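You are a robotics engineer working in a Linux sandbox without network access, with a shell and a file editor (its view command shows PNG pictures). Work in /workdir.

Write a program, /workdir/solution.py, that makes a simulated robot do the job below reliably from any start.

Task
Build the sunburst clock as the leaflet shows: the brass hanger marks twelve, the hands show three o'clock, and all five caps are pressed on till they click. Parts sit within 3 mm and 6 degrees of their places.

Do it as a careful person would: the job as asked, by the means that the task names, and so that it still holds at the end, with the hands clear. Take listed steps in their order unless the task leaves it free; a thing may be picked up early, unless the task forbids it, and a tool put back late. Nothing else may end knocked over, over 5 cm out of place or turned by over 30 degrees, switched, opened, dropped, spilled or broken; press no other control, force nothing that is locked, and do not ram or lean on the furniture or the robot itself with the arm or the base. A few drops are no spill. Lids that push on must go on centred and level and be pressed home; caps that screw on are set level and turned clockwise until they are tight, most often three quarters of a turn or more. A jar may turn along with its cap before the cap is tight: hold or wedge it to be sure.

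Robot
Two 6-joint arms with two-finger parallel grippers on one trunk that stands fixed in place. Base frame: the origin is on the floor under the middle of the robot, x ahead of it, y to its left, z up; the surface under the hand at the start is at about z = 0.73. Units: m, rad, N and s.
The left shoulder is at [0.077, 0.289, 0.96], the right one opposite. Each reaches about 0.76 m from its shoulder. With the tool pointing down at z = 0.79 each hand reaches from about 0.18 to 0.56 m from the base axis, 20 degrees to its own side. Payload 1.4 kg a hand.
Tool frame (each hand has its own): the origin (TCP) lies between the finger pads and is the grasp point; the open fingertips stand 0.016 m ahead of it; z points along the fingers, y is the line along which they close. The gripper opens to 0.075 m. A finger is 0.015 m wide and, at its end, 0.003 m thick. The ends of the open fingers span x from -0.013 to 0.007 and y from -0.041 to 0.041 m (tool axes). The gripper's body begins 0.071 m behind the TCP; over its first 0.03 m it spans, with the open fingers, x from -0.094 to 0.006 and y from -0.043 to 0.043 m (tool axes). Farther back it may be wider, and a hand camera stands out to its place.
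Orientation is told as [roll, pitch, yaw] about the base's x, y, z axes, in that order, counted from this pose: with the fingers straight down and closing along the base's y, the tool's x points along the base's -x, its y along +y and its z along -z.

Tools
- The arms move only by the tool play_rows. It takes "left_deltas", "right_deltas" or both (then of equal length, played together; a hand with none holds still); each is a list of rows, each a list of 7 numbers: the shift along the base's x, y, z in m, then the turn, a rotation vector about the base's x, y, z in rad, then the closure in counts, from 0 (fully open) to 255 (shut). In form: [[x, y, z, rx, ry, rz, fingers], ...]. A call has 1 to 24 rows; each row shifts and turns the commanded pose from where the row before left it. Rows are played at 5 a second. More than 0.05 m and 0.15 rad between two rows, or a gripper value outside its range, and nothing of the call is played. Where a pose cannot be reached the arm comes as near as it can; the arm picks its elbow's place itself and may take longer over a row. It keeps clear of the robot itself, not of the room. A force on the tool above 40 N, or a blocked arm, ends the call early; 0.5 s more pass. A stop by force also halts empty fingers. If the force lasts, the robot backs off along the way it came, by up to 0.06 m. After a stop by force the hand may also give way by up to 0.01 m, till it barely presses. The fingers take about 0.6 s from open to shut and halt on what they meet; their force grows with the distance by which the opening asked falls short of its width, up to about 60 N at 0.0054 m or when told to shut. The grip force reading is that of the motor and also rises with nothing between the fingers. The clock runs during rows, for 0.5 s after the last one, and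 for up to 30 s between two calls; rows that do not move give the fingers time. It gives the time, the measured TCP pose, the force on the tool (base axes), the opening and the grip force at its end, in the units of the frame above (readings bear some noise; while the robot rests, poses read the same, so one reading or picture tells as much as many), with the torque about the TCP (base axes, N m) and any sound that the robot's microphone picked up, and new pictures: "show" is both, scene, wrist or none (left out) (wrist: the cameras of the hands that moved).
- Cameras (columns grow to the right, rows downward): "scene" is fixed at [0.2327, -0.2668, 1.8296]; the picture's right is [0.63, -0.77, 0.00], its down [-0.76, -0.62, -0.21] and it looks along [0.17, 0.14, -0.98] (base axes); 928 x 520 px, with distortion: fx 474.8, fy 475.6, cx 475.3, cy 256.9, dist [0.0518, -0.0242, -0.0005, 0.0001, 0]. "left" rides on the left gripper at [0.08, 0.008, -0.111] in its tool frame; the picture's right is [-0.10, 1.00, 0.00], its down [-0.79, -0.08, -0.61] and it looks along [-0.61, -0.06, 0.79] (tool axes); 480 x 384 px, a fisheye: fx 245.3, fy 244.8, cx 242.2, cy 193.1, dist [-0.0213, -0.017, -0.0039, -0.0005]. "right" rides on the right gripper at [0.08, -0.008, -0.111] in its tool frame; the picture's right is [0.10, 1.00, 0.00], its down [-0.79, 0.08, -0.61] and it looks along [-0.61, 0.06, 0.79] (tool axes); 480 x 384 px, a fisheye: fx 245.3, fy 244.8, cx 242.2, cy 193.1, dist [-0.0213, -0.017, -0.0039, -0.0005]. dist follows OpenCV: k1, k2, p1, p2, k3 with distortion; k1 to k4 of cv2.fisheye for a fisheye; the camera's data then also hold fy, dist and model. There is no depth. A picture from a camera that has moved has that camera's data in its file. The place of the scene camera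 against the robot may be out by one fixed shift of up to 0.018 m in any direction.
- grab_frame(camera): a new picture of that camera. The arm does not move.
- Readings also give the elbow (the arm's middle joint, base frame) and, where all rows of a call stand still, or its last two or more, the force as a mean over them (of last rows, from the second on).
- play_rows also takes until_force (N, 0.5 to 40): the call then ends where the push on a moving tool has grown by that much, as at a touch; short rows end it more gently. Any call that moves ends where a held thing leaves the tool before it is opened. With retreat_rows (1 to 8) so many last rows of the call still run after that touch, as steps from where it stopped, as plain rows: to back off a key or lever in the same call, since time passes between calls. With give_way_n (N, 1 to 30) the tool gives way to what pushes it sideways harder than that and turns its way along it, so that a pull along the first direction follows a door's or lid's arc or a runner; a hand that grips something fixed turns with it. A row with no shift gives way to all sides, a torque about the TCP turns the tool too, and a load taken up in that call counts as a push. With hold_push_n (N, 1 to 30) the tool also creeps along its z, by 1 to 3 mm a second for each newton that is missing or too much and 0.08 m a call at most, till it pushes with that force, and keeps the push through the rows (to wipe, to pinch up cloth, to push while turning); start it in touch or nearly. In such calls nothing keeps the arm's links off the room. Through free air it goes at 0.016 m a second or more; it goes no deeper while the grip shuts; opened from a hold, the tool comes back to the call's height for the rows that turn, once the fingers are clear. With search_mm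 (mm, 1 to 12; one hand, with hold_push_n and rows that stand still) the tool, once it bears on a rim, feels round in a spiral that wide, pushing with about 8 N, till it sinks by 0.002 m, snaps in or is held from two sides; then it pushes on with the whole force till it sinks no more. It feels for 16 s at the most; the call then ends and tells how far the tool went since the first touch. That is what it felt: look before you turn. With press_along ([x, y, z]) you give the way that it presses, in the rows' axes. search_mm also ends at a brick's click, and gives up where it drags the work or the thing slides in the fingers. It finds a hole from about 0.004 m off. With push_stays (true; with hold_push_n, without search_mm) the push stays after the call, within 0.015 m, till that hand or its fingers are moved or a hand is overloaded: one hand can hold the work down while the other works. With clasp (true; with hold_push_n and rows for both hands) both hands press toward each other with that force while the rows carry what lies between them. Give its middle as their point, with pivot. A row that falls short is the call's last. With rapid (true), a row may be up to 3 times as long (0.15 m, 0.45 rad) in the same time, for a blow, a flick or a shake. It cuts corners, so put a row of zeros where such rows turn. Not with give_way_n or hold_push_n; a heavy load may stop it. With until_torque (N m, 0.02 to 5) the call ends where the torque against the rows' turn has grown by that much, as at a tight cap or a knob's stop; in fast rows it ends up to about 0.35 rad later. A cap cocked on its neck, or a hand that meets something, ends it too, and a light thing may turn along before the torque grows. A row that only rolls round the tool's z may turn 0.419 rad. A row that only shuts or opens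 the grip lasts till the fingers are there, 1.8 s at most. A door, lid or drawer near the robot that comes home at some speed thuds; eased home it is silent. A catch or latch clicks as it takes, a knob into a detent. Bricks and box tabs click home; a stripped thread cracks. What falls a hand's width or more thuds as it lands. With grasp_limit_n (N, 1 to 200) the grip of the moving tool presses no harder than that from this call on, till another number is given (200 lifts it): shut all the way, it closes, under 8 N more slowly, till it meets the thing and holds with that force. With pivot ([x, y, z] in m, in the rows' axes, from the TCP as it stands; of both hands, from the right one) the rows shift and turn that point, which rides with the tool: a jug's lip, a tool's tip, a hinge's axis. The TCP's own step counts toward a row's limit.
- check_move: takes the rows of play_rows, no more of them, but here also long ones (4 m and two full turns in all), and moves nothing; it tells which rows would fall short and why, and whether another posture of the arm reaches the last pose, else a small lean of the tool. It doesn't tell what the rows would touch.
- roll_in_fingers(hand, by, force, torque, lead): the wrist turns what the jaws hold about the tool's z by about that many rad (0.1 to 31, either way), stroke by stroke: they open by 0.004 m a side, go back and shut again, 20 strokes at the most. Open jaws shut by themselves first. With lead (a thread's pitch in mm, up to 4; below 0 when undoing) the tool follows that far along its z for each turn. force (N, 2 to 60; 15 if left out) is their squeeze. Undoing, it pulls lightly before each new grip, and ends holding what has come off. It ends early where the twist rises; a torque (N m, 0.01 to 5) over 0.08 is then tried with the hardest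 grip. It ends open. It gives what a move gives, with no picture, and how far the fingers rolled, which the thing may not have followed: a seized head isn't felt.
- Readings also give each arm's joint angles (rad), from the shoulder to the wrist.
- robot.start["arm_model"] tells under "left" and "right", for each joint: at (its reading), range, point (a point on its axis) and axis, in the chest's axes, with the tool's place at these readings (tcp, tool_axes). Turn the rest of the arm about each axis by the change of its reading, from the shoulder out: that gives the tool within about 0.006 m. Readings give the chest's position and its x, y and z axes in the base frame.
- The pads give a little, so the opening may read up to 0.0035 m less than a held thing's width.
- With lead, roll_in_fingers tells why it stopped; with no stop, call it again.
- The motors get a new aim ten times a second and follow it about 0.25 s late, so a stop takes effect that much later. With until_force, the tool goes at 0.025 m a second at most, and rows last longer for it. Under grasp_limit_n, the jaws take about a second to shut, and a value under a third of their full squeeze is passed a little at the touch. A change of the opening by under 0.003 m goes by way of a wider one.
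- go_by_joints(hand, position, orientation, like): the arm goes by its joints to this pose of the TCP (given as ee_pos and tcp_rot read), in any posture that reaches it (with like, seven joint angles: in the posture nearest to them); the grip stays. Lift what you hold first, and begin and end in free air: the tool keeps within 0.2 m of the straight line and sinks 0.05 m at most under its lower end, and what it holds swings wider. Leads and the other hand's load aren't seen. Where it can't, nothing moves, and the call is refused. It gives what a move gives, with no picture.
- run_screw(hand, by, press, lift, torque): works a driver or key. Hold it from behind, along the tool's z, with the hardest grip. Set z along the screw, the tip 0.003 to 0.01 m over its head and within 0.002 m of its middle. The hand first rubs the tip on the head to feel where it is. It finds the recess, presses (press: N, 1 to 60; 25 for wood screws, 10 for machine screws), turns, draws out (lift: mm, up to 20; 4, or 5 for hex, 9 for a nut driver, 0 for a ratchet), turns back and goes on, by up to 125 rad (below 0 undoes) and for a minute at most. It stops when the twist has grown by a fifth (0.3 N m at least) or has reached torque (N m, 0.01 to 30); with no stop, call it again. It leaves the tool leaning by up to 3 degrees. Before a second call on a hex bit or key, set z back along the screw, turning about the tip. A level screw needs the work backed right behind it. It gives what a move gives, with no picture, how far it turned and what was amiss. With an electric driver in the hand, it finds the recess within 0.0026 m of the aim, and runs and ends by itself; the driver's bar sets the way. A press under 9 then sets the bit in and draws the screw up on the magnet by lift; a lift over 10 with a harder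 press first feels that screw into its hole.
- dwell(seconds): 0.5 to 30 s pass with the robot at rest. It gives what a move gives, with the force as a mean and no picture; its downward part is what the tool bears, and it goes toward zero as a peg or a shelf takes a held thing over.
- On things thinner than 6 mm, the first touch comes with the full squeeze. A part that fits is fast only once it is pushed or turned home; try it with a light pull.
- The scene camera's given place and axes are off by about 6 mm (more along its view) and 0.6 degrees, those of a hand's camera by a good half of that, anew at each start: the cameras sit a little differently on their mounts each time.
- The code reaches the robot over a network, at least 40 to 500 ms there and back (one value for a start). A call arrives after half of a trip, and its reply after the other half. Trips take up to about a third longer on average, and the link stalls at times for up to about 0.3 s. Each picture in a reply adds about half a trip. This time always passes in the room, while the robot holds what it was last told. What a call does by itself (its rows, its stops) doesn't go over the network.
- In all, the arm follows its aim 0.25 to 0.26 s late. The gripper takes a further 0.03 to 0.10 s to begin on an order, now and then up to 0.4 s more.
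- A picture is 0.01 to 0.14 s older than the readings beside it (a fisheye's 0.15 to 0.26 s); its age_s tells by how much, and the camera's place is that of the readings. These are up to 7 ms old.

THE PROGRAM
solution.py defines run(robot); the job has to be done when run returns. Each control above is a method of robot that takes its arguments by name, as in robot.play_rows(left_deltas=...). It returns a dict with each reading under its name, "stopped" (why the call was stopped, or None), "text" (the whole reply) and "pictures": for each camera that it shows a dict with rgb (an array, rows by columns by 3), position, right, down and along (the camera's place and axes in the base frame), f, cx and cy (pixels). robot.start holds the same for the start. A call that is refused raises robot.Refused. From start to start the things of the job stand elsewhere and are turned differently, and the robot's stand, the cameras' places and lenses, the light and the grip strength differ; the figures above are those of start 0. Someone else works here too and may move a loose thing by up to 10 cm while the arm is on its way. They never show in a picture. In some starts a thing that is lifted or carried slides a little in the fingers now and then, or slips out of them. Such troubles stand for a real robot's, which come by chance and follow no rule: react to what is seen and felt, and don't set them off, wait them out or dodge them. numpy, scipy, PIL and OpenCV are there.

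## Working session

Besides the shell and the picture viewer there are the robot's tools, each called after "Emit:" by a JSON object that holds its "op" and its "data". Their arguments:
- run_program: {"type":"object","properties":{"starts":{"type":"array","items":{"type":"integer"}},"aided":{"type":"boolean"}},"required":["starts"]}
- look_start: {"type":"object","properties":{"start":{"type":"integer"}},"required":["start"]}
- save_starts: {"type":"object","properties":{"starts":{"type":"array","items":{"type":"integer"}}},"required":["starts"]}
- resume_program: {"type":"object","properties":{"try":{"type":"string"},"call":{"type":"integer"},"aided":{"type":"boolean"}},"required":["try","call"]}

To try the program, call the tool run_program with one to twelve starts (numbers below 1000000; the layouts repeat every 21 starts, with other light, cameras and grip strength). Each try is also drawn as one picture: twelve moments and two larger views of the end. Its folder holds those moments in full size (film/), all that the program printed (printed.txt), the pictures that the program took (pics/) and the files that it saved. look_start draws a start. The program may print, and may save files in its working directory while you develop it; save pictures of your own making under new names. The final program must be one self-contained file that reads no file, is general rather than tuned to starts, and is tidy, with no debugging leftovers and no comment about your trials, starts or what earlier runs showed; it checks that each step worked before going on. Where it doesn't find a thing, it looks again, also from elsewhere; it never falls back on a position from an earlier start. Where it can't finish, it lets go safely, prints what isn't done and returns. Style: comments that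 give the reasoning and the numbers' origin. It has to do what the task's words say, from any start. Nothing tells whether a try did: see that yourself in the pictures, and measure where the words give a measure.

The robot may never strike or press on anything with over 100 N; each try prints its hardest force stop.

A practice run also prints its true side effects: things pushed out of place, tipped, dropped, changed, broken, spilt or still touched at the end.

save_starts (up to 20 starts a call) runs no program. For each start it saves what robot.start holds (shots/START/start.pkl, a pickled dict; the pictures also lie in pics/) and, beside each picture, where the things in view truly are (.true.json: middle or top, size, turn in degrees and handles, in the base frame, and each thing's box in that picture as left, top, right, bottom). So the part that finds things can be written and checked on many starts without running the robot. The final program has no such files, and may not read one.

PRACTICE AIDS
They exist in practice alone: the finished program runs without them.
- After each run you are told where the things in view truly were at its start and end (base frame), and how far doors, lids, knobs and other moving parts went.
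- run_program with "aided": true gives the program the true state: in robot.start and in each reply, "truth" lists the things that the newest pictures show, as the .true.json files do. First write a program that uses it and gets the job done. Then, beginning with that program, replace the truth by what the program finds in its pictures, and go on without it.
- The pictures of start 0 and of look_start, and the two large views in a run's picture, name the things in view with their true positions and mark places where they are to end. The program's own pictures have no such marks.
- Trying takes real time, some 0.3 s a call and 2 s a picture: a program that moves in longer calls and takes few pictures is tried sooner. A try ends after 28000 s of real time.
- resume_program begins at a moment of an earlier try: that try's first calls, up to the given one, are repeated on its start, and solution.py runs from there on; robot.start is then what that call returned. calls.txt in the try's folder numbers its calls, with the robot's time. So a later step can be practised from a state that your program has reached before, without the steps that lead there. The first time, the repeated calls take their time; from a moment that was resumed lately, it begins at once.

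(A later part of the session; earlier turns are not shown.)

```bash
cd /workdir; sed -n 1,345p src/80_job.py
```

```text
# ---------------------------------------------------------------- the job

# Places to look from, about each shoulder: azimuth towards the other arm, radius, height over the table, lean, roll, tilt.
SURVEY = {"right": [(22, 0.36, 0.19, 12, 0, 0), (25, 0.40, 0.17, 12, 60, 0), (42, 0.44, 0.17, 15, 80, 0), (40, 0.27, 0.17, 0, 25, 0),
                    (5, 0.24, 0.17, -5, 0, 0), (-30, 0.24, 0.17, -5, 0, 0), (-62, 0.26, 0.17, 0, -25, 0), (-62, 0.45, 0.17, 15, -70, 0),
                    (-42, 0.49, 0.16, 22, -60, 0), (-20, 0.50, 0.15, 25, -50, 0), (-12, 0.50, 0.15, 25, 50, 0),
                    (8, 0.50, 0.15, 25, 60, 0), (25, 0.44, 0.13, 10, -50, 15)],
          "left": [(40, 0.38, 0.19, 15, 0, 0), (50, 0.42, 0.17, 15, 45, 0), (52, 0.46, 0.15, 20, -30, -12), (30, 0.50, 0.15, 25, -50, 0),
                   (18, 0.50, 0.15, 25, 55, 0), (-5, 0.47, 0.17, 20, 55, 0), (-5, 0.27, 0.17, 0, 0, 0), (30, 0.24, 0.17, -5, 0, 0)]}
PARKED = (-35, 0.28, 0.2, 0, 0, 0)

# A part's place on the clock; `pin` is how far its pin or the arbor reaches above its underside there.
Goal = namedtuple("Goal", "name pose pin")


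def leaflet_steps(clock):
    """The kinds in the leaflet's order, each with its places."""
    def on_pins(hours, seat, top):
        return [Goal(f"at {hour or 12}", clock @ hour_frame(hour) @ shift(PIN_CIRCLE, 0, seat), top - seat) for hour in hours]

    def on_arbor(hour, seat):
        return [Goal("on the arbor", clock @ hour_frame(hour) @ shift(z=seat * MM), ARBOR_TOP - seat * MM)]

    return [(PADAUK, on_pins((0, 3, 6, 9), FLOOR, TALL_PIN)), (MAPLE, on_pins((1, 4, 7, 10), FLOOR, SHORT_PIN)),
            (WALNUT, on_pins((2, 5, 8, 11), FLOOR, SHORT_PIN)), (CAP, on_pins((0, 3, 6, 9), DIAL, TALL_PIN)),
            (ROSETTE, on_arbor(0, 35.3)), (HOUR_HAND, on_arbor(3, 45.2)), (MINUTE_HAND, on_arbor(0, 54.2)), (CAP, on_arbor(0, 63.5))]


def is_over(part, goal):
    """A picture tells a place to some 3 mm. A wedge's turn on its pin is set right by its neighbours; a hand's is not."""
    step = difference(part.pose, goal.pose)
    return norm(step[:2]) < 4.5 * MM and (part.kind.is_round or abs(step[5]) < (4 if part.kind in HANDS else 9) * DEG)


def perched_on(seat):
    """Beside its hole a short pin holds a wedge up, with its point on the floor."""
    return seat @ shift(z=SHORT_PIN - FLOOR) @ ry(-np.arcsin((SHORT_PIN - FLOOR) / (PIN_CIRCLE - WEDGE_TIP)))


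def about_shoulder(arm, azimuth, radius, height, lean, roll, tilt):
    inward = DEG if arm.side == "right" else -DEG
    return shift(*arm.chain.root[:2]) @ rz(azimuth * inward) @ shift(radius, 0, TABLE + height) \
        @ ry(-lean * DEG) @ rx(tilt * inward) @ rz(roll * inward) @ DOWN


class Load:
    """A part in the fingers: its pose in the tool's frame as it was gripped, and as it was last seen."""

    def __init__(self, part, in_hand, width, fine):
        self.part, self.kind, self.width, self.fine = part, part.kind, width, fine
        self.gripped = self.in_hand = in_hand

    def tool_for(self, pose):
        return pose @ inverse(self.in_hand)


Plan = namedtuple("Plan", "cost part arm grasp width opening fine direct risk")


class Builder:
    """Surveys the table and then fits part after part. The right arm fits, since the base stands before it;
    a part that it can't take in a grasp that suits the clock is first laid out afresh by either arm."""

    def __init__(self, robot):
        self.arms = [Arm(robot, "right"), Arm(robot, "left")]
        self.fitter, self.active = self.arms[0], None
        self.world = self.load = None
        self.tables = {kind: grasp_table(kind) for upright in KINDS for kind in upright.postures}
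        self.last_place, self.chance = np.zeros(3), np.random.default_rng(0)

    # ------------------------------------------------------------ looking

    def survey(self):
        """Calibrates each arm on the board and the base, and maps the table from the same pictures."""
        board, views = None, []
        for arm in self.arms:
            arm.regain_command()
        for arm, other in (self.arms, self.arms[::-1]):
            other.follow(np.linspace(other.q, other.joints(about_shoulder(other, *PARKED)), 30), speed=0.2)
            own = []
            for place in SURVEY[arm.side]:
                arm.follow(np.linspace(arm.q, arm.chain.joints(about_shoulder(arm, *place)), 30), speed=0.2)
                own.append(arm.photograph())
            calibration = arm.calibration
            calibration.learn_mount(own)
            board = rough_calibration(calibration, own, board)
            self.world = self.world or World(board)
            for _ in range(2):
                calibration.covariance = calibration.basis @ calibration.basis.T
                fits = [calibration.learn(view, self.world.landmarks, board, [(self.world.landmarks, board)]) for view in own]
            trace("calibrated", arm.side, calibration.errors[3:9] / DEG, np.array([fit.support if fit else 0 for fit in fits]))  #DBG
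            arm.white = self.world.white(own)
            for view in own:
                view.white = arm.white
            views += own
            self.active = arm
        self.world.learn_surroundings(views)
        self.world.search(views, 0.35)

    def look(self, arm, resting_at=None):
        """Takes a picture, places the arm by the board and the base in it, and measures how the load sits in the fingers."""
        view, world, load = arm.photograph(), self.world, self.load
        held = [(load.kind.shape, arm.pose @ load.in_hand)] if load else []
        fit = arm.calibration.learn(view, world.landmarks, world.board, world.blockers(arm.pose[:3, 3]) + held)
        before = arm.pose  #DBG
        arm.correction = view.pose @ inverse(arm.calibration.tool(view.q) @ arm.calibration.mount)
        trace("    look", fit and round(fit.support, 2), fit and fit.count, difference(arm.correction @ before, before) * SC)  #DBG
        known = len(world.parts)
        world.forget_moved(view, held)
        if resting_at is not None:
            load.gripped = inverse(arm.pose) @ shift(z=resting_at - (arm.pose @ load.gripped)[2, 3]) @ arm.pose @ load.gripped
        if load:
            self.measure_load(arm, view)
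        elif len(world.parts) < known:
            world.search([view], 0.55)
        return view

    def measure_load(self, arm, view):
        load, tool = self.load, arm.pose
        axes = np.kron(np.eye(2), tool[:3, :3])

        def fit_from(in_hand, scale, height=np.inf):
            # The pads fix a part across their faces far better than along them.
            prior = axes @ spread(np.array([1.5, 0.7, 1]) * MM * scale, np.array([1.2, 2.5, 1.5]) * DEG * scale) @ axes.T
            prior -= np.outer(prior[2], prior[2]) / (prior[2, 2] + height ** 2)
            return fit_edges(view, load.kind.shape, tool @ in_hand, prior, self.world.blockers(tool[:3, 3]))

        # A part's size in the picture tells its distance to 2 mm only; its height is known better from where it lay.
        fits = [fit_from(load.gripped, 1, 0.1 * MM)]
        # A cap mirrors what lies under it: its edges are faint, and they don't tell its tilt.
        if fits[0].support < (0.35 if load.kind.upright is CAP else 0.6):
            # The part has slid, or turned until its sides lie on the pads.
            upward = inverse(load.gripped)[:3, :3].T[:, 2]
            starts = [load.in_hand, load.gripped]
            starts += [TIP @ nudge(np.eye(4), np.r_[0, 0, 0, upward * turn * DEG]) @ inverse(TIP) @ load.gripped
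                       for turn in (-24, -12, 12, 24) if not load.kind.is_round and load.kind.upright is not CAP]
            fits += [fit_from(start, 2) for start in starts]
        # A freer fit gains up to 0.1 from shadows alone, and more by hiding edges behind other parts.
        fit = max(fits, key=lambda fit: fit.support * min((fit.count + 1) / (fits[0].count + 1), 1) + 0.11 * (fit is fits[0]))
        trace("    load", fits[0].support, fit.support, fit.count, difference(inverse(tool) @ fit.pose, load.gripped) * SC)  #DBG
        snap(view, "load", [(load.kind.shape, fit.pose, ()), (self.world.landmarks, self.world.board, self.world.blockers(tool[:3, 3]) + [(load.kind.shape, fit.pose)])], fit.pose[:3, 3])  #DBG
        if fit.support > 0.35:
            load.in_hand = inverse(tool) @ fit.pose
            if fit is not fits[0]:
                load.gripped = load.in_hand

    def find(self, kind, most=None):
        """Looks for a missing part from so many places at the most, first from where its last place is best seen."""
        # Chance varies the places, so that a second search sees things in another light.
        places = [(arm, about_shoulder(arm, *place + self.chance.uniform(-1, 1, 6) * (5, 0, 0.015, 0, 12, 0)))
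                  for arm in self.arms for place in SURVEY[arm.side]]

        def remoteness(item):
            camera = item[1] @ item[0].calibration.mount
            return norm(hit_level(camera[:3, 3], camera[:3, 2] - 0.4 * camera[:3, 1], BOARD_TOP) - self.last_place)

        places.sort(key=remoteness)
        views, missing = [], self.world.missing(kind)
        for arm, place in (places[:3] + sorted(places[3:], key=lambda item: item[0] is not places[2][0]))[:most]:
            self.travel(arm, place)
            views.append(self.look(arm))
            self.world.search(views[-1:], 0.55)
            if self.world.missing(kind) < missing:
                return
        self.world.search(views, 0.35)

    def find_again(self, kind, view):
        """A part has slipped or has been moved; unknown, it could get in the way."""
        missing = self.world.missing(kind)
        self.world.search([view], 0.55)
        if self.world.missing(kind) == missing > 0:
            self.find(kind, 3)

    def loose(self, kind):
        return [part for part in self.world.parts if part.kind.upright is kind and not part.fitted]

    # ------------------------------------------------------------ going from place to place

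    def travel(self, arm, target):
        """Up, across and down, no higher than needed: a part that slips then has no long way to fall."""
        if self.active is not arm:
            self.park(self.active)
            self.active, arm.command = arm, None  # a stop of one arm also resets the other's command
        arm.regain_command()
        arm.forget_place()
        obstacles, start = Obstacles(self.world.heights()), arm.pose
        carried = apply(self.load.in_hand, self.load.kind.tops[::4] * (1, 1, 0)) if self.load else TIP[None, :3, 3]
        for z in TABLE + np.arange(0.03, 0.25, 0.008):
            ends = np.array([arm.raised(start, z), arm.raised(target, z)])
            poses = arm.calibration.tool(np.linspace(*arm.joints(ends), 60))
            swing = arm.joints(shift(z=np.linspace(*ends[:, 2, 3], 60) - poses[:, 2, 3]) @ poses)
            swing[:, 2] = np.maximum(swing[:, 2], 0.1)
            poses = arm.calibration.tool(swing)
            points = apply(poses, carried)
            spare = (points[..., 2] - obstacles.far[cells(points)]).min() - (7 * MM if self.load else 0)
            # In motion the arm may hang 1 cm below its path, and a load may droop in the fingers.
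            if min(obstacles.room(poses, arm.width, obstacles.far).min(), spare) > 0.011:
                break
        paths = [arm.line(start, ends[0]), swing, arm.line(ends[1], target)]
        arm.follow(*[path for path in paths if abs(path[-1] - path[0]).max() > 0.003], speed=0.13 if self.load else 0.18)

    def park(self, arm):
        self.travel(arm, about_shoulder(arm, *PARKED))

    def rise(self, arm, by):
        arm.move(arm.raised(arm.pose, arm.pose[2, 3] + by))

    # ------------------------------------------------------------ choosing

    def near(self, part):
        return [arm for arm in self.arms if norm(part.middle[:2] - arm.chain.root[:2]) < 0.8]

    def fit_costs(self, kind, goals, in_hand, width, obstacles):
        """For each way of holding a part, the costs of its goals, and of each pose that looks the same there.
        A wedge may be let go up to 9 mm above its seat."""
        return np.stack([place_costs(self.fitter, shift(z=9 * MM * (kind in WEDGES)) @ turned(kind, goal.pose), in_hand, width,
                                     obstacles, goal.pin + 6 * MM, 1.5) for goal in goals], 1)

    def grasp_values(self, kind, goals):
        """What remains to be paid after each grasp of a kind, if the part goes on at once."""
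        table = self.tables[kind]
        values = np.where(table.fine, 0.0, np.inf)
        if kind is kind.upright and goals:
            obstacles = Obstacles(self.world.heights([part for part in self.world.parts if not part.fitted]))
            values[table.fine] = self.fit_costs(kind, goals, inverse(table.pose[table.fine]), table.width[table.fine], obstacles).min((1, 2))
        return values

    def plan(self, part, goals, without=()):
        """The cheapest way to take a part: straight to a goal, or to lay it out afresh, which costs 4 more.
        The cost of the picking alone is its risk."""
        table, obstacles = self.tables[part.kind], Obstacles(self.world.heights([part, *without]))
        values, plans = self.grasp_values(part.kind, goals), []
        upright = part.kind is part.kind.upright
        for arm in self.near(part):
            costs, openings = pick_costs(arm, turned(part.kind, part.pose), table, obstacles)
            grasps = turned(part.kind, np.eye(4)) @ table.pose[:, None]
            for other, grasp in part.tried:
                step = difference(grasps, grasp)
                costs += 1.5 * (other is arm) * np.exp(-norm(step[..., 3:]) / 0.25)
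            onward = values + (0 if upright else 4) if goals and (arm is self.fitter or not upright) else np.inf + values
            aside = (4 if upright else 8) + 3 * part.moves
            total = costs + np.minimum(onward, aside)[:, None] + 0.7 * (arm is not self.active)
            n, k = np.unravel_index(total.argmin(), total.shape)
            plans.append(Plan(total[n, k], part, arm, grasps[n, k], table.width[n], openings[n, k], table.fine[n],
                              upright and onward[n] < aside, costs[n, k]))
        return min(plans, key=lambda plan: plan.cost, default=Plan(np.inf, part, *[None] * 6, np.inf))

    def advance(self, kind, goals):
        """One move towards fitting a part of a kind; a goal that is reached leaves the list."""
        if not self.loose(kind):
            self.find(kind)
        if not self.loose(kind):
            raise Trouble(f"no loose {kind.name} is to be seen")
        for part, (n, goal) in product(self.loose(kind), enumerate(goals)):
            if is_over(part, goal) and self.is_down(part, goal):
                trace("DONE", kind.name, goal.name, difference(part.pose, goal.pose) * SC)  #DBG
                part.fitted, part.pose = True, shift(*goal.pose[:3, 3]) @ rz(heading(part.pose))
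                return goals.pop(n)
        # A part that has gone astray on the clock comes first, and one that was seen poorly comes last.
        astray = [part for part in self.loose(kind) if self.world.on_base(part)]
        plan = min((self.plan(part, goals) for part in astray or self.loose(kind)),
                   key=lambda plan: min(plan.cost, 30) + 6 * max(0, 0.5 - plan.part.quality))
        if plan.risk > 6 and self.set_free(plan):
            return
        if np.isinf(plan.cost):
            self.last_place = plan.part.middle
            self.world.forget(plan.part)
            self.find(kind, 3)
            raise Trouble(f"the {kind.name} is out of reach")
        if self.pick(plan) and not (plan.direct and self.fit(goals)):
            self.lay_out(plan.arm, goals)
            plan.part.tried = [(plan.arm, plan.grasp)] * bool(plan.direct)

    def set_free(self, plan):
        """A part that no safe grasp fits is either hemmed in by a neighbour, which is moved, or is shoved to a better place."""
        part = plan.part
        for other in self.world.parts:
            if other is not part and not other.fitted and other.kind not in HANDS and other.moves < 2 \
                    and norm(other.middle - part.middle) < 0.17 and self.plan(part, [], [other]).risk < 5:
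                clearing = self.plan(other, [])
                if clearing.risk < 5:
                    if self.pick(clearing):
                        self.lay_out(clearing.arm, [], part)
                    return True
        return (part.kind not in HANDS or np.isinf(plan.risk)) and self.shove(part, plan.risk)

    # ------------------------------------------------------------ handling

    def confirm(self, arm, part):
        """Looks at a part from just above it. True if it lies about as it was thought to."""
        world, known = self.world, list(self.world.parts)
        view = self.look(arm)
        seen = world.relocate(part, view)
        step = difference(seen.pose, part.pose)
        trace("   seen", seen.kind.name, seen.quality, step * SC)  #DBG
        snap(view, "seen", [(seen.kind.shape, seen.pose, ())], part.middle)  #DBG
        self.last_place = part.middle
        # On bare ground a part that isn't there scores about 0.2; the base is full of edges.
        least = 0.38 if world.on_base(part) else 0.3
        if seen.quality < least or part not in world.parts or world.clash(seen, part):
            world.forget(part)
            if not any(other.kind is part.kind and other not in known for other in world.parts):
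                self.find_again(part.kind.upright, view)
            return False
        same = seen.kind is part.kind and norm(seen.middle - part.middle) < 12 * MM and norm(step[3:]) < 10 * DEG
        part.kind, part.pose, part.quality = seen.kind, seen.pose, seen.quality
        return same

    def pick(self, plan):
        arm, part = plan.arm, plan.part
        trace("PICK", part.kind.name, part.middle * 1e3, arm.side, "cost", plan.cost, "risk", plan.risk, "direct" * int(plan.direct), "fine" * int(plan.fine), "lean", 180 - slope(plan.grasp) / DEG, "turn", wrap(np.arctan2(plan.grasp[0, 1], plan.grasp[1, 1]), np.pi) / DEG, "z", lowest_point(plan.grasp, plan.width) * 1e3, "w", plan.width * 1e3, plan.opening * 1e3)  #DBG
        part.tried.append((arm, plan.grasp))
        above = shift(z=part.kind.height + 8 * MM - (plan.grasp @ TIP)[2, 3])
        self.travel(arm, above @ part.pose @ plan.grasp)
        arm.open(plan.opening)
        if not self.confirm(arm, part):
            return False
        target, grounded = part.pose @ plan.grasp, is_grounded(plan.grasp, plan.width)
        if arm.chain.margin(arm.joints(target)) < 0.005 \
                or Obstacles(self.world.heights([part])).room(target, plan.opening) < -(4 if grounded else 2) * MM:
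            trace("   no longer fits")  #DBG
            return False
        arm.settle(shift(z=-5 * MM) @ above @ target, 1.5 * MM, 10 * MM, 2)
        if grounded:
            # Commanded 6 mm into the ground, the soft arm rests on it with about 2 N.
            for deeper in (6 * MM, 12 * MM):
                arm.move(shift(z=-deeper) @ target, 0.04)
                trace("      miss", arm.miss(target) * 1e3)  #DBG
                if arm.miss(target)[2] > -MM:
                    break
        else:
            arm.move(target, 0.04)
            arm.settle(target, 1.5 * MM, 1.2 * MM)
        if norm(arm.miss(target)[:2]) > 6 * MM or not -3 * MM < arm.miss(target)[2] < 7 * MM:
            raise Trouble(f"the fingers didn't get down beside the {part.kind.name}")
        arm.grip(40 if part.kind is CAP else 20)
        arm.snapped = False
        in_hand = inverse(arm.pose) @ part.pose
        in_hand[1, 3] = inverse(plan.grasp)[1, 3]
        trace("   gripped", arm.width * 1e3, arm.miss(target) * 1e3)  #DBG
        if part.kind in HANDS:
            self.world.block_bonus[part.kind] = -0.15
        if arm.width < 0.5 * plan.width:
```

```bash
cd /workdir; sed -n 346,700p src/80_job.py
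```

```text
            raise Trouble(f"the fingers missed the {part.kind.name}")
        # A cap is 14.6 mm across and 11.8 mm high, and the pads give by about 0.6 mm.
        if part.kind in (CAP, UPTURNED_CAP) and arm.width < 12.5 * MM:
            part.kind, part.pose = LYING_CAP, shift(*part.pose[:3, 3]) @ rz(np.arctan2(arm.pose[1, 1], arm.pose[0, 1]))
            raise Trouble("the cap lies on its side")
        if part.kind in HANDS:
            paint(self.world.fixed, prism(circle(13 * MM, 12), -BLOCK, 0), part.pose)
        self.world.forget(part)
        self.load = Load(part, in_hand, plan.width, plan.fine)
        self.rise(arm, 18 * MM)
        self.look(arm)
        if arm.width < 0.4 * plan.width:
            raise Trouble(f"the {part.kind.name} was left behind")
        return True

    def release(self, arm, kind, pose):
        """Lets go of the load, which is then taken to lie at a pose."""
        part, width = self.load.part, max(self.load.width, arm.width + 2 * MM)
        arm.move(arm.pose)
        arm.open(width + 8 * MM)
        part.kind, part.pose, part.is_home, part.tried, self.load = kind, pose, arm.snapped, [], None
        self.world.parts.append(part)
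        self.rise(arm, 28 * MM)
        return part

    def lay_out(self, arm, goals, clear_of=None):
        """Puts the load down on a free, level spot from which the next grasp is easy; a cap is turned towards upright."""
        load, world = self.load, self.world
        kind, rest, result = load.kind, np.eye(4), np.eye(4)
        if load.fine and kind is not kind.upright:
            # Tipped by 70 degrees a cap falls the rest of a quarter turn by itself.
            rest = tipped(load.in_hand)
            corners = apply(rest, kind.corners)
            rest = shift(*-corners[:, :2].mean(0), -corners[:, 2].min()) @ rest
            crown = rest[:3, :3] @ kind.crown
            kind, result = CAP if crown[2] > 0.7 else LYING_CAP, rz(np.arctan2(crown[1], crown[0]))
        # If the part has rolled in the fingers, one of them may reach below it.
        rest = shift(z=max(0, 2 * MM - lowest_point(load.tool_for(rest), load.width + 8 * MM))) @ rest
        heights = world.heights()
        uneven = (heights > world.ground) | ~world.in_play | world.unexplained | (world.base_distance < 0.13) | (abs(world.board_depth) < CELL)
        room = cv2.distanceTransform((~uneven).astype(np.uint8), cv2.DIST_L2, 3) * CELL
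        spots = np.dstack([MAP, world.ground])[::10, ::10][room[::10, ::10] > 0.02]
        spots = spots[np.all([abs(norm(spots[:, :2] - one.chain.root[:2]) - 0.42) < 0.16 for one in (arm, self.fitter)], 0)]
        frames = shift(*spots.T)[:, None] @ rz(np.arange(0, 360, 30) * DEG)
        lying = frames @ result @ shift(*-kind.middle)
        spare = room[cells(apply(lying, kind.tops[::6]))].min(-1)
        costs = np.where(spare > 5 * MM, 0.02 / (spare + 1e-6), np.inf) + 2 * norm(spots - arm.pose[:3, 3])[:, None] \
            + 0.5 * (spots[:, 2:] < BOARD_TOP)
        if clear_of:
            costs += 5 * (norm(spots - clear_of.middle) < 0.22)[:, None]
        poses, obstacles, ok = frames @ rest @ shift(*-load.kind.middle), Obstacles(heights), np.isfinite(costs)
        costs[ok] += place_costs(arm, poses[ok], load.in_hand[None], load.width, obstacles, 20 * MM, 0.3)[0]
        table, values = self.tables[kind], self.grasp_values(kind, goals)
        onward, ok = np.full(costs.shape, 10.0), np.isfinite(costs)
        useful = np.isfinite(values)
        picks = place_costs(self.fitter, lying[ok], inverse(table.pose[useful]), table.width[useful] + 6 * MM, obstacles, 15 * MM, 1.5)
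        onward[ok] = (picks + (table.cost + values)[useful, None]).min(0, initial=10)
        costs += onward.min(1, keepdims=True) if kind.is_round else onward
        if not np.isfinite(costs.min(initial=np.inf)):
            raise Trouble(f"there is no room to put down the {kind.name}")
        best = np.unravel_index(costs.argmin(), costs.shape)
        trace("LAY", kind.name, spots[best[0]] * 1e3, "cost", costs[best], "onward", onward[best], "spare", spare[best] * 1e3)  #DBG
        self.travel(arm, load.tool_for(shift(z=20 * MM) @ poses[best]))
        self.look(arm)
        arm.move(load.tool_for(poses[best]), 0.04)
        arm.settle(load.tool_for(poses[best]), 5 * MM, 1.5 * MM, 2)
        lying = shift(*-arm.miss(load.tool_for(poses[best]))[:2]) @ lying[best]
        part = self.release(arm, kind, lying)
        part.moves += kind is load.kind
        self.last_place = part.middle

    def shove(self, part, risk):
        """Slides or turns a part with the shut fingertips, to where it is safer to grip, or else nearer. False if nothing helps."""
        kind, heights = part.kind, self.world.heights([part])
        obstacles, level = Obstacles(heights), shift(*part.pose[:2, 3]) @ rz(heading(part.pose))
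        underside = apply(inverse(level) @ part.pose, kind.tops[::3] * (1, 1, 0))

        def badness(pose, risk):
            return min(risk, 15) + 40 * min(norm(apply(pose, np.r_[kind.middle, 0])[:2] - arm.chain.root[:2]) for arm in self.arms)

        options = []
        for contact, direction, poses in shoves(kind):
            frames = level @ poses
            points = apply(frames, underside)
            # It may slide on over a step that it already rests on, but not up a new one.
            free = (heights[cells(points)] < np.maximum(points[..., 2], heights[cells(points[0])].max()) + MM).all(1)
            last = np.cumprod(free).sum() - 1
            for n in range(last, 2, -4):
                pose = (resting_poses(kind, frames[n], heights) or [frames[n]])[0]
                after = min(pick_costs(arm, turned(kind, pose), self.tables[kind], obstacles)[0].min() for arm in self.near(part))
                # After a shove that failed, chance has a say, so that another one is tried.
                gain = badness(part.pose, risk) - badness(pose, after) - 0.15 * n - 2 * len(part.tried) * self.chance.random()
                options += [(gain, frames[:n + 1], contact, direction)] * bool(after < risk - 1 or np.isinf(risk))
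        for gain, frames, contact, direction in sorted(options, key=lambda option: -option[0]):
            # Behind a far edge the leaning fingers come to rest on that edge, and hook it.
            for (behind, resting), arm in product(np.array([(11, 2.5), (6, 5)]) * MM, self.near(part)):
                tips = apply(frames, np.r_[contact - behind * direction, 0][None])[:, 0]
                tips[:, 2] = max(part.pose[2, 3], self.world.ground[cells(tips)].max() - MM) + max(kind.height - 11 * MM, 0)
                tools, costs = touch_poses(arm, tips[0])
                paths = shift(*(tips - tips[0]).T)[:, None] @ tools
                ends = shift(z=resting) @ paths[np.linspace(0, len(tips) - 1, len(tips) // 4 + 2).astype(int)]
                costs = costs + (effort(arm, ends, 10 * MM) + np.where(obstacles.room(ends, 0.0) > 0, 0, np.inf)).max(0)
                if np.isfinite(costs.min()):
                    trace("SHOVE", kind.name, part.middle * 1e3, arm.side, "risk", risk, "gain", gain, difference(frames[-1], frames[0])[[0, 1, 5]] * SC[[0, 1, 5]], behind * 1e3, "lean", 180 - slope(tools[costs.argmin()]) / DEG, costs.min())  #DBG
                    self.push_along(arm, part, paths[:, costs.argmin()], frames[-1] @ inverse(frames[0]))
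                    return True
        return False

    def push_along(self, arm, part, path, motion):
        before = part.pose
        part.tried.append((arm, inverse(part.pose) @ path[0]))
        self.travel(arm, shift(z=19 * MM) @ path[0])
        arm.grip(20)
        if not self.confirm(arm, part):
            return
        path, before = shift(*(part.pose - before)[:2, 3]) @ path, part.pose
        arm.settle(shift(z=15 * MM) @ path[0], 2 * MM, 4 * MM, 2)
        arm.follow(arm.line(arm.pose, path[0]), arm.joints(path), speed=0.035)
        # Where the fingers bear on the part or the table, friction holds the soft arm back.
        for pull in (1.5, 3):
            behind = arm.miss(path[-1]) * (1, 1, 0)
            trace("   behind", arm.miss(path[-1]) * 1e3)  #DBG
            if norm(behind) > 7 * MM:
                arm.move(path[-1], 0.035, pull * unit(behind))
        # The fingers back away, so as not to take the part along as they rise.
        arm.move(arm.raised(shift(*4 * MM * unit(path[-2, :3, 3] - path[-1, :3, 3])) @ arm.pose, arm.pose[2, 3] + 25 * MM))
        part.pose = motion @ part.pose
        arm.open(50 * MM)
        self.confirm(arm, part)
        if part in self.world.parts and norm(part.pose[:2, 3] - before[:2, 3]) + 0.03 * abs(heading(inverse(before) @ part.pose)) > 0.012:
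            part.tried = []

    # ------------------------------------------------------------ fitting

    def offset(self, pose):
        """The load's shift and turn from a pose, in that pose's axes."""
        return difference(inverse(pose) @ self.fitter.pose @ self.load.in_hand, np.eye(4))

    def hover(self, pose):
        """Brings the load to a pose by eye; a hole is only 0.55 mm wider than its pin all round."""
        for _ in range(3):
            self.fitter.settle(self.load.tool_for(pose), 0.5 * MM, 0.9 * MM)
            self.look(self.fitter)
            if norm(self.offset(pose)[:2]) < 0.7 * MM:
                break
        trace("   hover", self.offset(pose) * SC)  #DBG

    def fit(self, goals):
        """Sets the load on its pin and lets go. False if it is held in a way that suits no goal, or won't go on."""
        arm, load, world = self.fitter, self.load, self.world
        costs = self.fit_costs(load.kind, goals, load.in_hand[None], load.width, Obstacles(world.heights()))[0]
        costs += 0.15 * norm(difference(np.array([load.tool_for(turned(load.kind, goal.pose)) for goal in goals]), arm.pose)[..., 3:])
        if np.isinf(costs.min()):
            return False
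        g, k = np.unravel_index(costs.argmin(), costs.shape)
        seat, pin = turned(load.kind, goals[g].pose)[k], goals[g].pin
        trace("FIT", load.kind.name, goals[g].name, costs.min())  #DBG
        self.last_place = seat[:3, 3]
        if not (self.drop_in if load.kind in INLAYS else self.thread)(seat, pin):
            self.rise(arm, 20 * MM)
            load.part.moves -= 1
            load.part.doubted = True
            return False
        is_home = self.touches_dial() if load.kind in INLAYS else arm.snapped
        part = self.release(arm, load.kind, seat)
        part.is_home = is_home
        if not is_home:
            self.confirm(arm, part)
        return True

    def is_down(self, part, goal):
        """A cap is heard to go home. The dark gaps round an inlaid wedge make it seem higher than it is, so it is felt."""
        arm = self.fitter
        if part.kind in INLAYS and not part.is_home:
            tools, costs = touch_poses(arm, apply(goal.pose, np.array([-7 * MM, 0, WEDGE_THICK + 14 * MM])))
            room = Obstacles(self.world.heights([part])).room(shift(z=-12 * MM) @ tools, 0.0)
            costs += effort(arm, tools, -19 * MM) + 0.3 * norm(difference(tools, arm.pose)[:, 3:]) + 10 * (room < 0)
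            self.travel(arm, tools[costs.argmin()])
            arm.grip(15)
            self.look(arm)
            arm.settle(tools[costs.argmin()], 2 * MM, 5 * MM, 2)
            part.is_home = self.touches_dial()
            self.rise(arm, 20 * MM)
            if not part.is_home and part.pose[2, 3] < goal.pose[2, 3] + 3 * MM:
                part.pose = perched_on(goal.pose)
        return part.is_home if part.kind in (*INLAYS, CAP) else abs(part.pose[2, 3] - goal.pose[2, 3]) < 3 * MM

    def touches_dial(self):
        """Lowers the shut fingertips. True if they stop at the dial's height; a wedge on top of its pin is 5 mm higher."""
        arm, dial = self.fitter, self.world.clock[2, 3] + DIAL
        arm.move(shift(z=dial - 6 * MM - lowest_point(arm.pose, 0.0)) @ arm.pose, 0.03)
        trace("   felt", (lowest_point(arm.pose, 0.0) - dial) * 1e3)  #DBG
        is_level = abs(lowest_point(arm.pose, 0.0) - dial) < 2.6 * MM
        self.rise(arm, 8 * MM)
        return is_level

    def thread(self, seat, pin):
        """Tries the load on its pin, at the place seen and then round it, and takes it down to its seat."""
        arm, load = self.fitter, self.load
        # A picture leaves open how deep a cap sits in the fingers, and so where its hole is. Its rim is set on the pin first.
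        first = shift(*4 * MM * (load.kind is CAP) * load.tool_for(seat)[:3, 1]) @ seat
        self.travel(arm, load.tool_for(first @ shift(z=pin + 7 * MM)))
        self.look(arm)
        if load.kind is CAP:
            arm.settle(load.tool_for(first @ shift(z=pin + 4 * MM)), 1.2 * MM, 2 * MM, 2)
            self.back_off(seat, pin, min(self.lower(first, pin), 0))
        for aside in np.vstack([np.zeros((4, 2)), circle(0.9 * MM, 4), circle(1.6 * MM, 5)]):
            aim = seat @ shift(*aside)
            self.hover(aim @ shift(z=pin + 2.3 * MM))
            sunk = self.lower(aim, pin)
            # A cap goes only 2.5 mm onto its pin before it has to be pressed.
            if load.kind is CAP and sunk > 1.2 * MM and self.press_home():
                return True
            if load.kind is not CAP and sunk > 3.3 * MM:
                arm.move(load.tool_for(aim), 0.04)
                trace("   down", self.offset(seat) * SC)  #DBG
                return True
            self.back_off(seat, pin, sunk)
        return False

    def lower(self, aim, pin):
        """Sets the load down with about 2 N, and tells how far below the pin's top it has got."""
        self.fitter.step(self.load.tool_for(aim @ shift(z=pin - 6 * MM)), in_free_air=False)
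        trace("   try sunk", (pin - self.offset(aim)[2]) * 1e3, self.offset(aim) * SC, self.fitter.reply["right_ft_force"])  #DBG
        return pin - self.offset(aim)[2]

    def back_off(self, seat, pin, sunk):
        """Lifts the load off the pin. If it stood on top, that tells how deep it sits in the fingers."""
        if sunk < 1.2 * MM:
            self.look(self.fitter, resting_at=seat[2, 3] + pin)
        self.fitter.step(shift(z=max(sunk, 0) + 3.5 * MM) @ self.fitter.pose, in_free_air=False)

    def press_home(self):
        """A cap snaps on at 8 to 15 N. From about 25 N on the wrist folds, and the board may slide."""
        arm, start = self.fitter, self.fitter.pose
        for force in (10, 15, 20):
            if not arm.snapped:
                arm.move(start, force=(0, 0, -force))
                trace("   pressed", force, arm.miss(start) * 1e3, arm.reply["right_ft_force"], arm.snapped)  #DBG
        # The cap may have slid up in the fingers, and a light pull would take it off again.
        arm.move(start, force=(0, 0, -4 * arm.snapped))
        return arm.snapped

    def drop_in(self, seat, pin):
        """The fingers would meet the neighbours before a wedge is on its short pin. So it is let go just above the pin
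        and nudged to and fro between the open fingers; if they then shut on nothing, it has dropped into place."""
        arm, load = self.fitter, self.load
        beside = sum(np.sign(apply(inverse(seat), part.middle)[1]) for part in self.world.parts
                     if part.fitted and norm(part.pose[:3, 3] - seat[:3, 3]) < 0.05)
        clear = self.world.clock[2, 3] + DIAL + 1.5 * MM

        def above_neighbours(pose):
            return shift(z=max(0, clear - lowest_point(load.tool_for(pose), load.width))) @ pose

        # It comes down 15 mm further out, where the gap is 4 mm wider on each side, and slides in over the rim and the pin.
        entry, over_pin = seat @ shift(15 * MM, -1.5 * MM * beside), above_neighbours(seat @ shift(z=pin + 1.5 * MM))
        low = shift(z=over_pin[2, 3] - seat[2, 3] + 1.5 * MM) @ entry
        self.travel(arm, load.tool_for(shift(z=WEDGE_THICK + 6 * MM) @ entry))
        self.look(arm)
        arm.settle(load.tool_for(shift(z=WEDGE_THICK + 3 * MM) @ entry), 1.5 * MM, 2.5 * MM, 2)
        arm.move(load.tool_for(low), 0.03)
        arm.settle(load.tool_for(low), 3 * MM, 1.2 * MM, 2)
        trace("   slot", self.offset(low) * SC, self.offset(seat)[2] * 1e3)  #DBG
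        if self.offset(seat)[2] > WEDGE_THICK - MM:
            return False
        arm.move(load.tool_for(shift(z=MM) @ over_pin), 0.02)
        self.look(arm)
        perched = perched_on(seat)
        for outward in np.array([0, 0, -0.8, 0.8, 0, -1.4, 1.4]) * MM:
            self.hover(shift(*outward * seat[:3, 0]) @ over_pin)
            arm.open(arm.width + 4.5 * MM)
            cage = shift(z=clear - lowest_point(arm.pose, arm.width)) @ arm.pose
            for across in np.array([1, -1, 0]) * (-beside or 1):
                arm.move(shift(*3.5 * MM * across * seat[:3, 1]) @ cage, 0.015)
                trace("      cage", (inverse(seat) @ arm.pose - inverse(seat) @ cage)[:3, 3] * 1e3)  #DBG
            arm.settle(cage, 2 * MM, 0.9 * MM, 2)
            arm.grip(15)
            trace("   drop", outward * 1e3, "width", arm.width * 1e3, arm.miss(cage) * 1e3)  #DBG
            if arm.width < 0.5 * load.width:
                return True
            across = load.in_hand[1, 3]
            load.gripped = load.in_hand = inverse(arm.pose) @ shift(*outward * seat[:3, 0]) @ perched
            load.gripped[1, 3] = across
            self.look(arm)
            trace("   perched", self.offset(seat) * SC)  #DBG
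            over_pin = above_neighbours(shift(z=1.5 * MM) @ perched)
        return False

    # ------------------------------------------------------------ all of it

    def recover(self):
        """After trouble: puts down what is still held, gets clear and looks round."""
        arm, load = self.active, self.load
        arm.command = None
        arm.regain_command()
        if load and arm.width > 0.4 * load.width and not arm.snapped:
            with suppress(Trouble):
                self.rise(arm, 20 * MM)
            with suppress(Trouble):
                self.lay_out(arm, [])
        if self.load and arm.width > 0.4 * load.width:
            corners = apply(arm.pose @ load.in_hand, load.kind.tops * (1, 1, 0))
            with suppress(Trouble):
                arm.move(shift(z=-(corners[:, 2] - self.world.heights()[cells(corners)]).min().clip(0)) @ arm.pose)
                self.release(arm, load.kind, arm.pose @ load.in_hand)
        lost, self.load = self.load, None
        with suppress(Trouble):
            arm.open(max(arm.width + 10 * MM, 30 * MM))
        if lost:
            self.last_place = arm.pose[:3, 3]
        with suppress(Trouble):
            self.rise(arm, 35 * MM)
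        with suppress(Trouble):
            arm.regain_command()
            view = self.look(arm)
            if lost:
                self.find_again(lost.kind.upright, view)

    def build(self):
        self.survey()
        steps = leaflet_steps(self.world.clock)
        self.world.seats = [(kind, goal.pose) for kind, goals in steps for goal in goals if kind is not CAP]
        self.world.seats += [(kind, perched_on(seat)) for kind, seat in self.world.seats if kind in INLAYS]
        for kind, goals in steps:
            for _ in range(8 * len(goals) + 8):
                if not goals:
                    break
                try:
                    self.advance(kind, goals)
                except Trouble as trouble:
                    print(str(trouble)[:90])
                    trace("TROUBLE", trouble)  #DBG
                    self.recover()
            if goals:
                break
        with suppress(Trouble):
            self.park(self.active)
        for kind, goals in steps:
            for goal in goals:
                print("Not done:", kind.name, goal.name)


def run(robot):
    Builder(robot).build()
```

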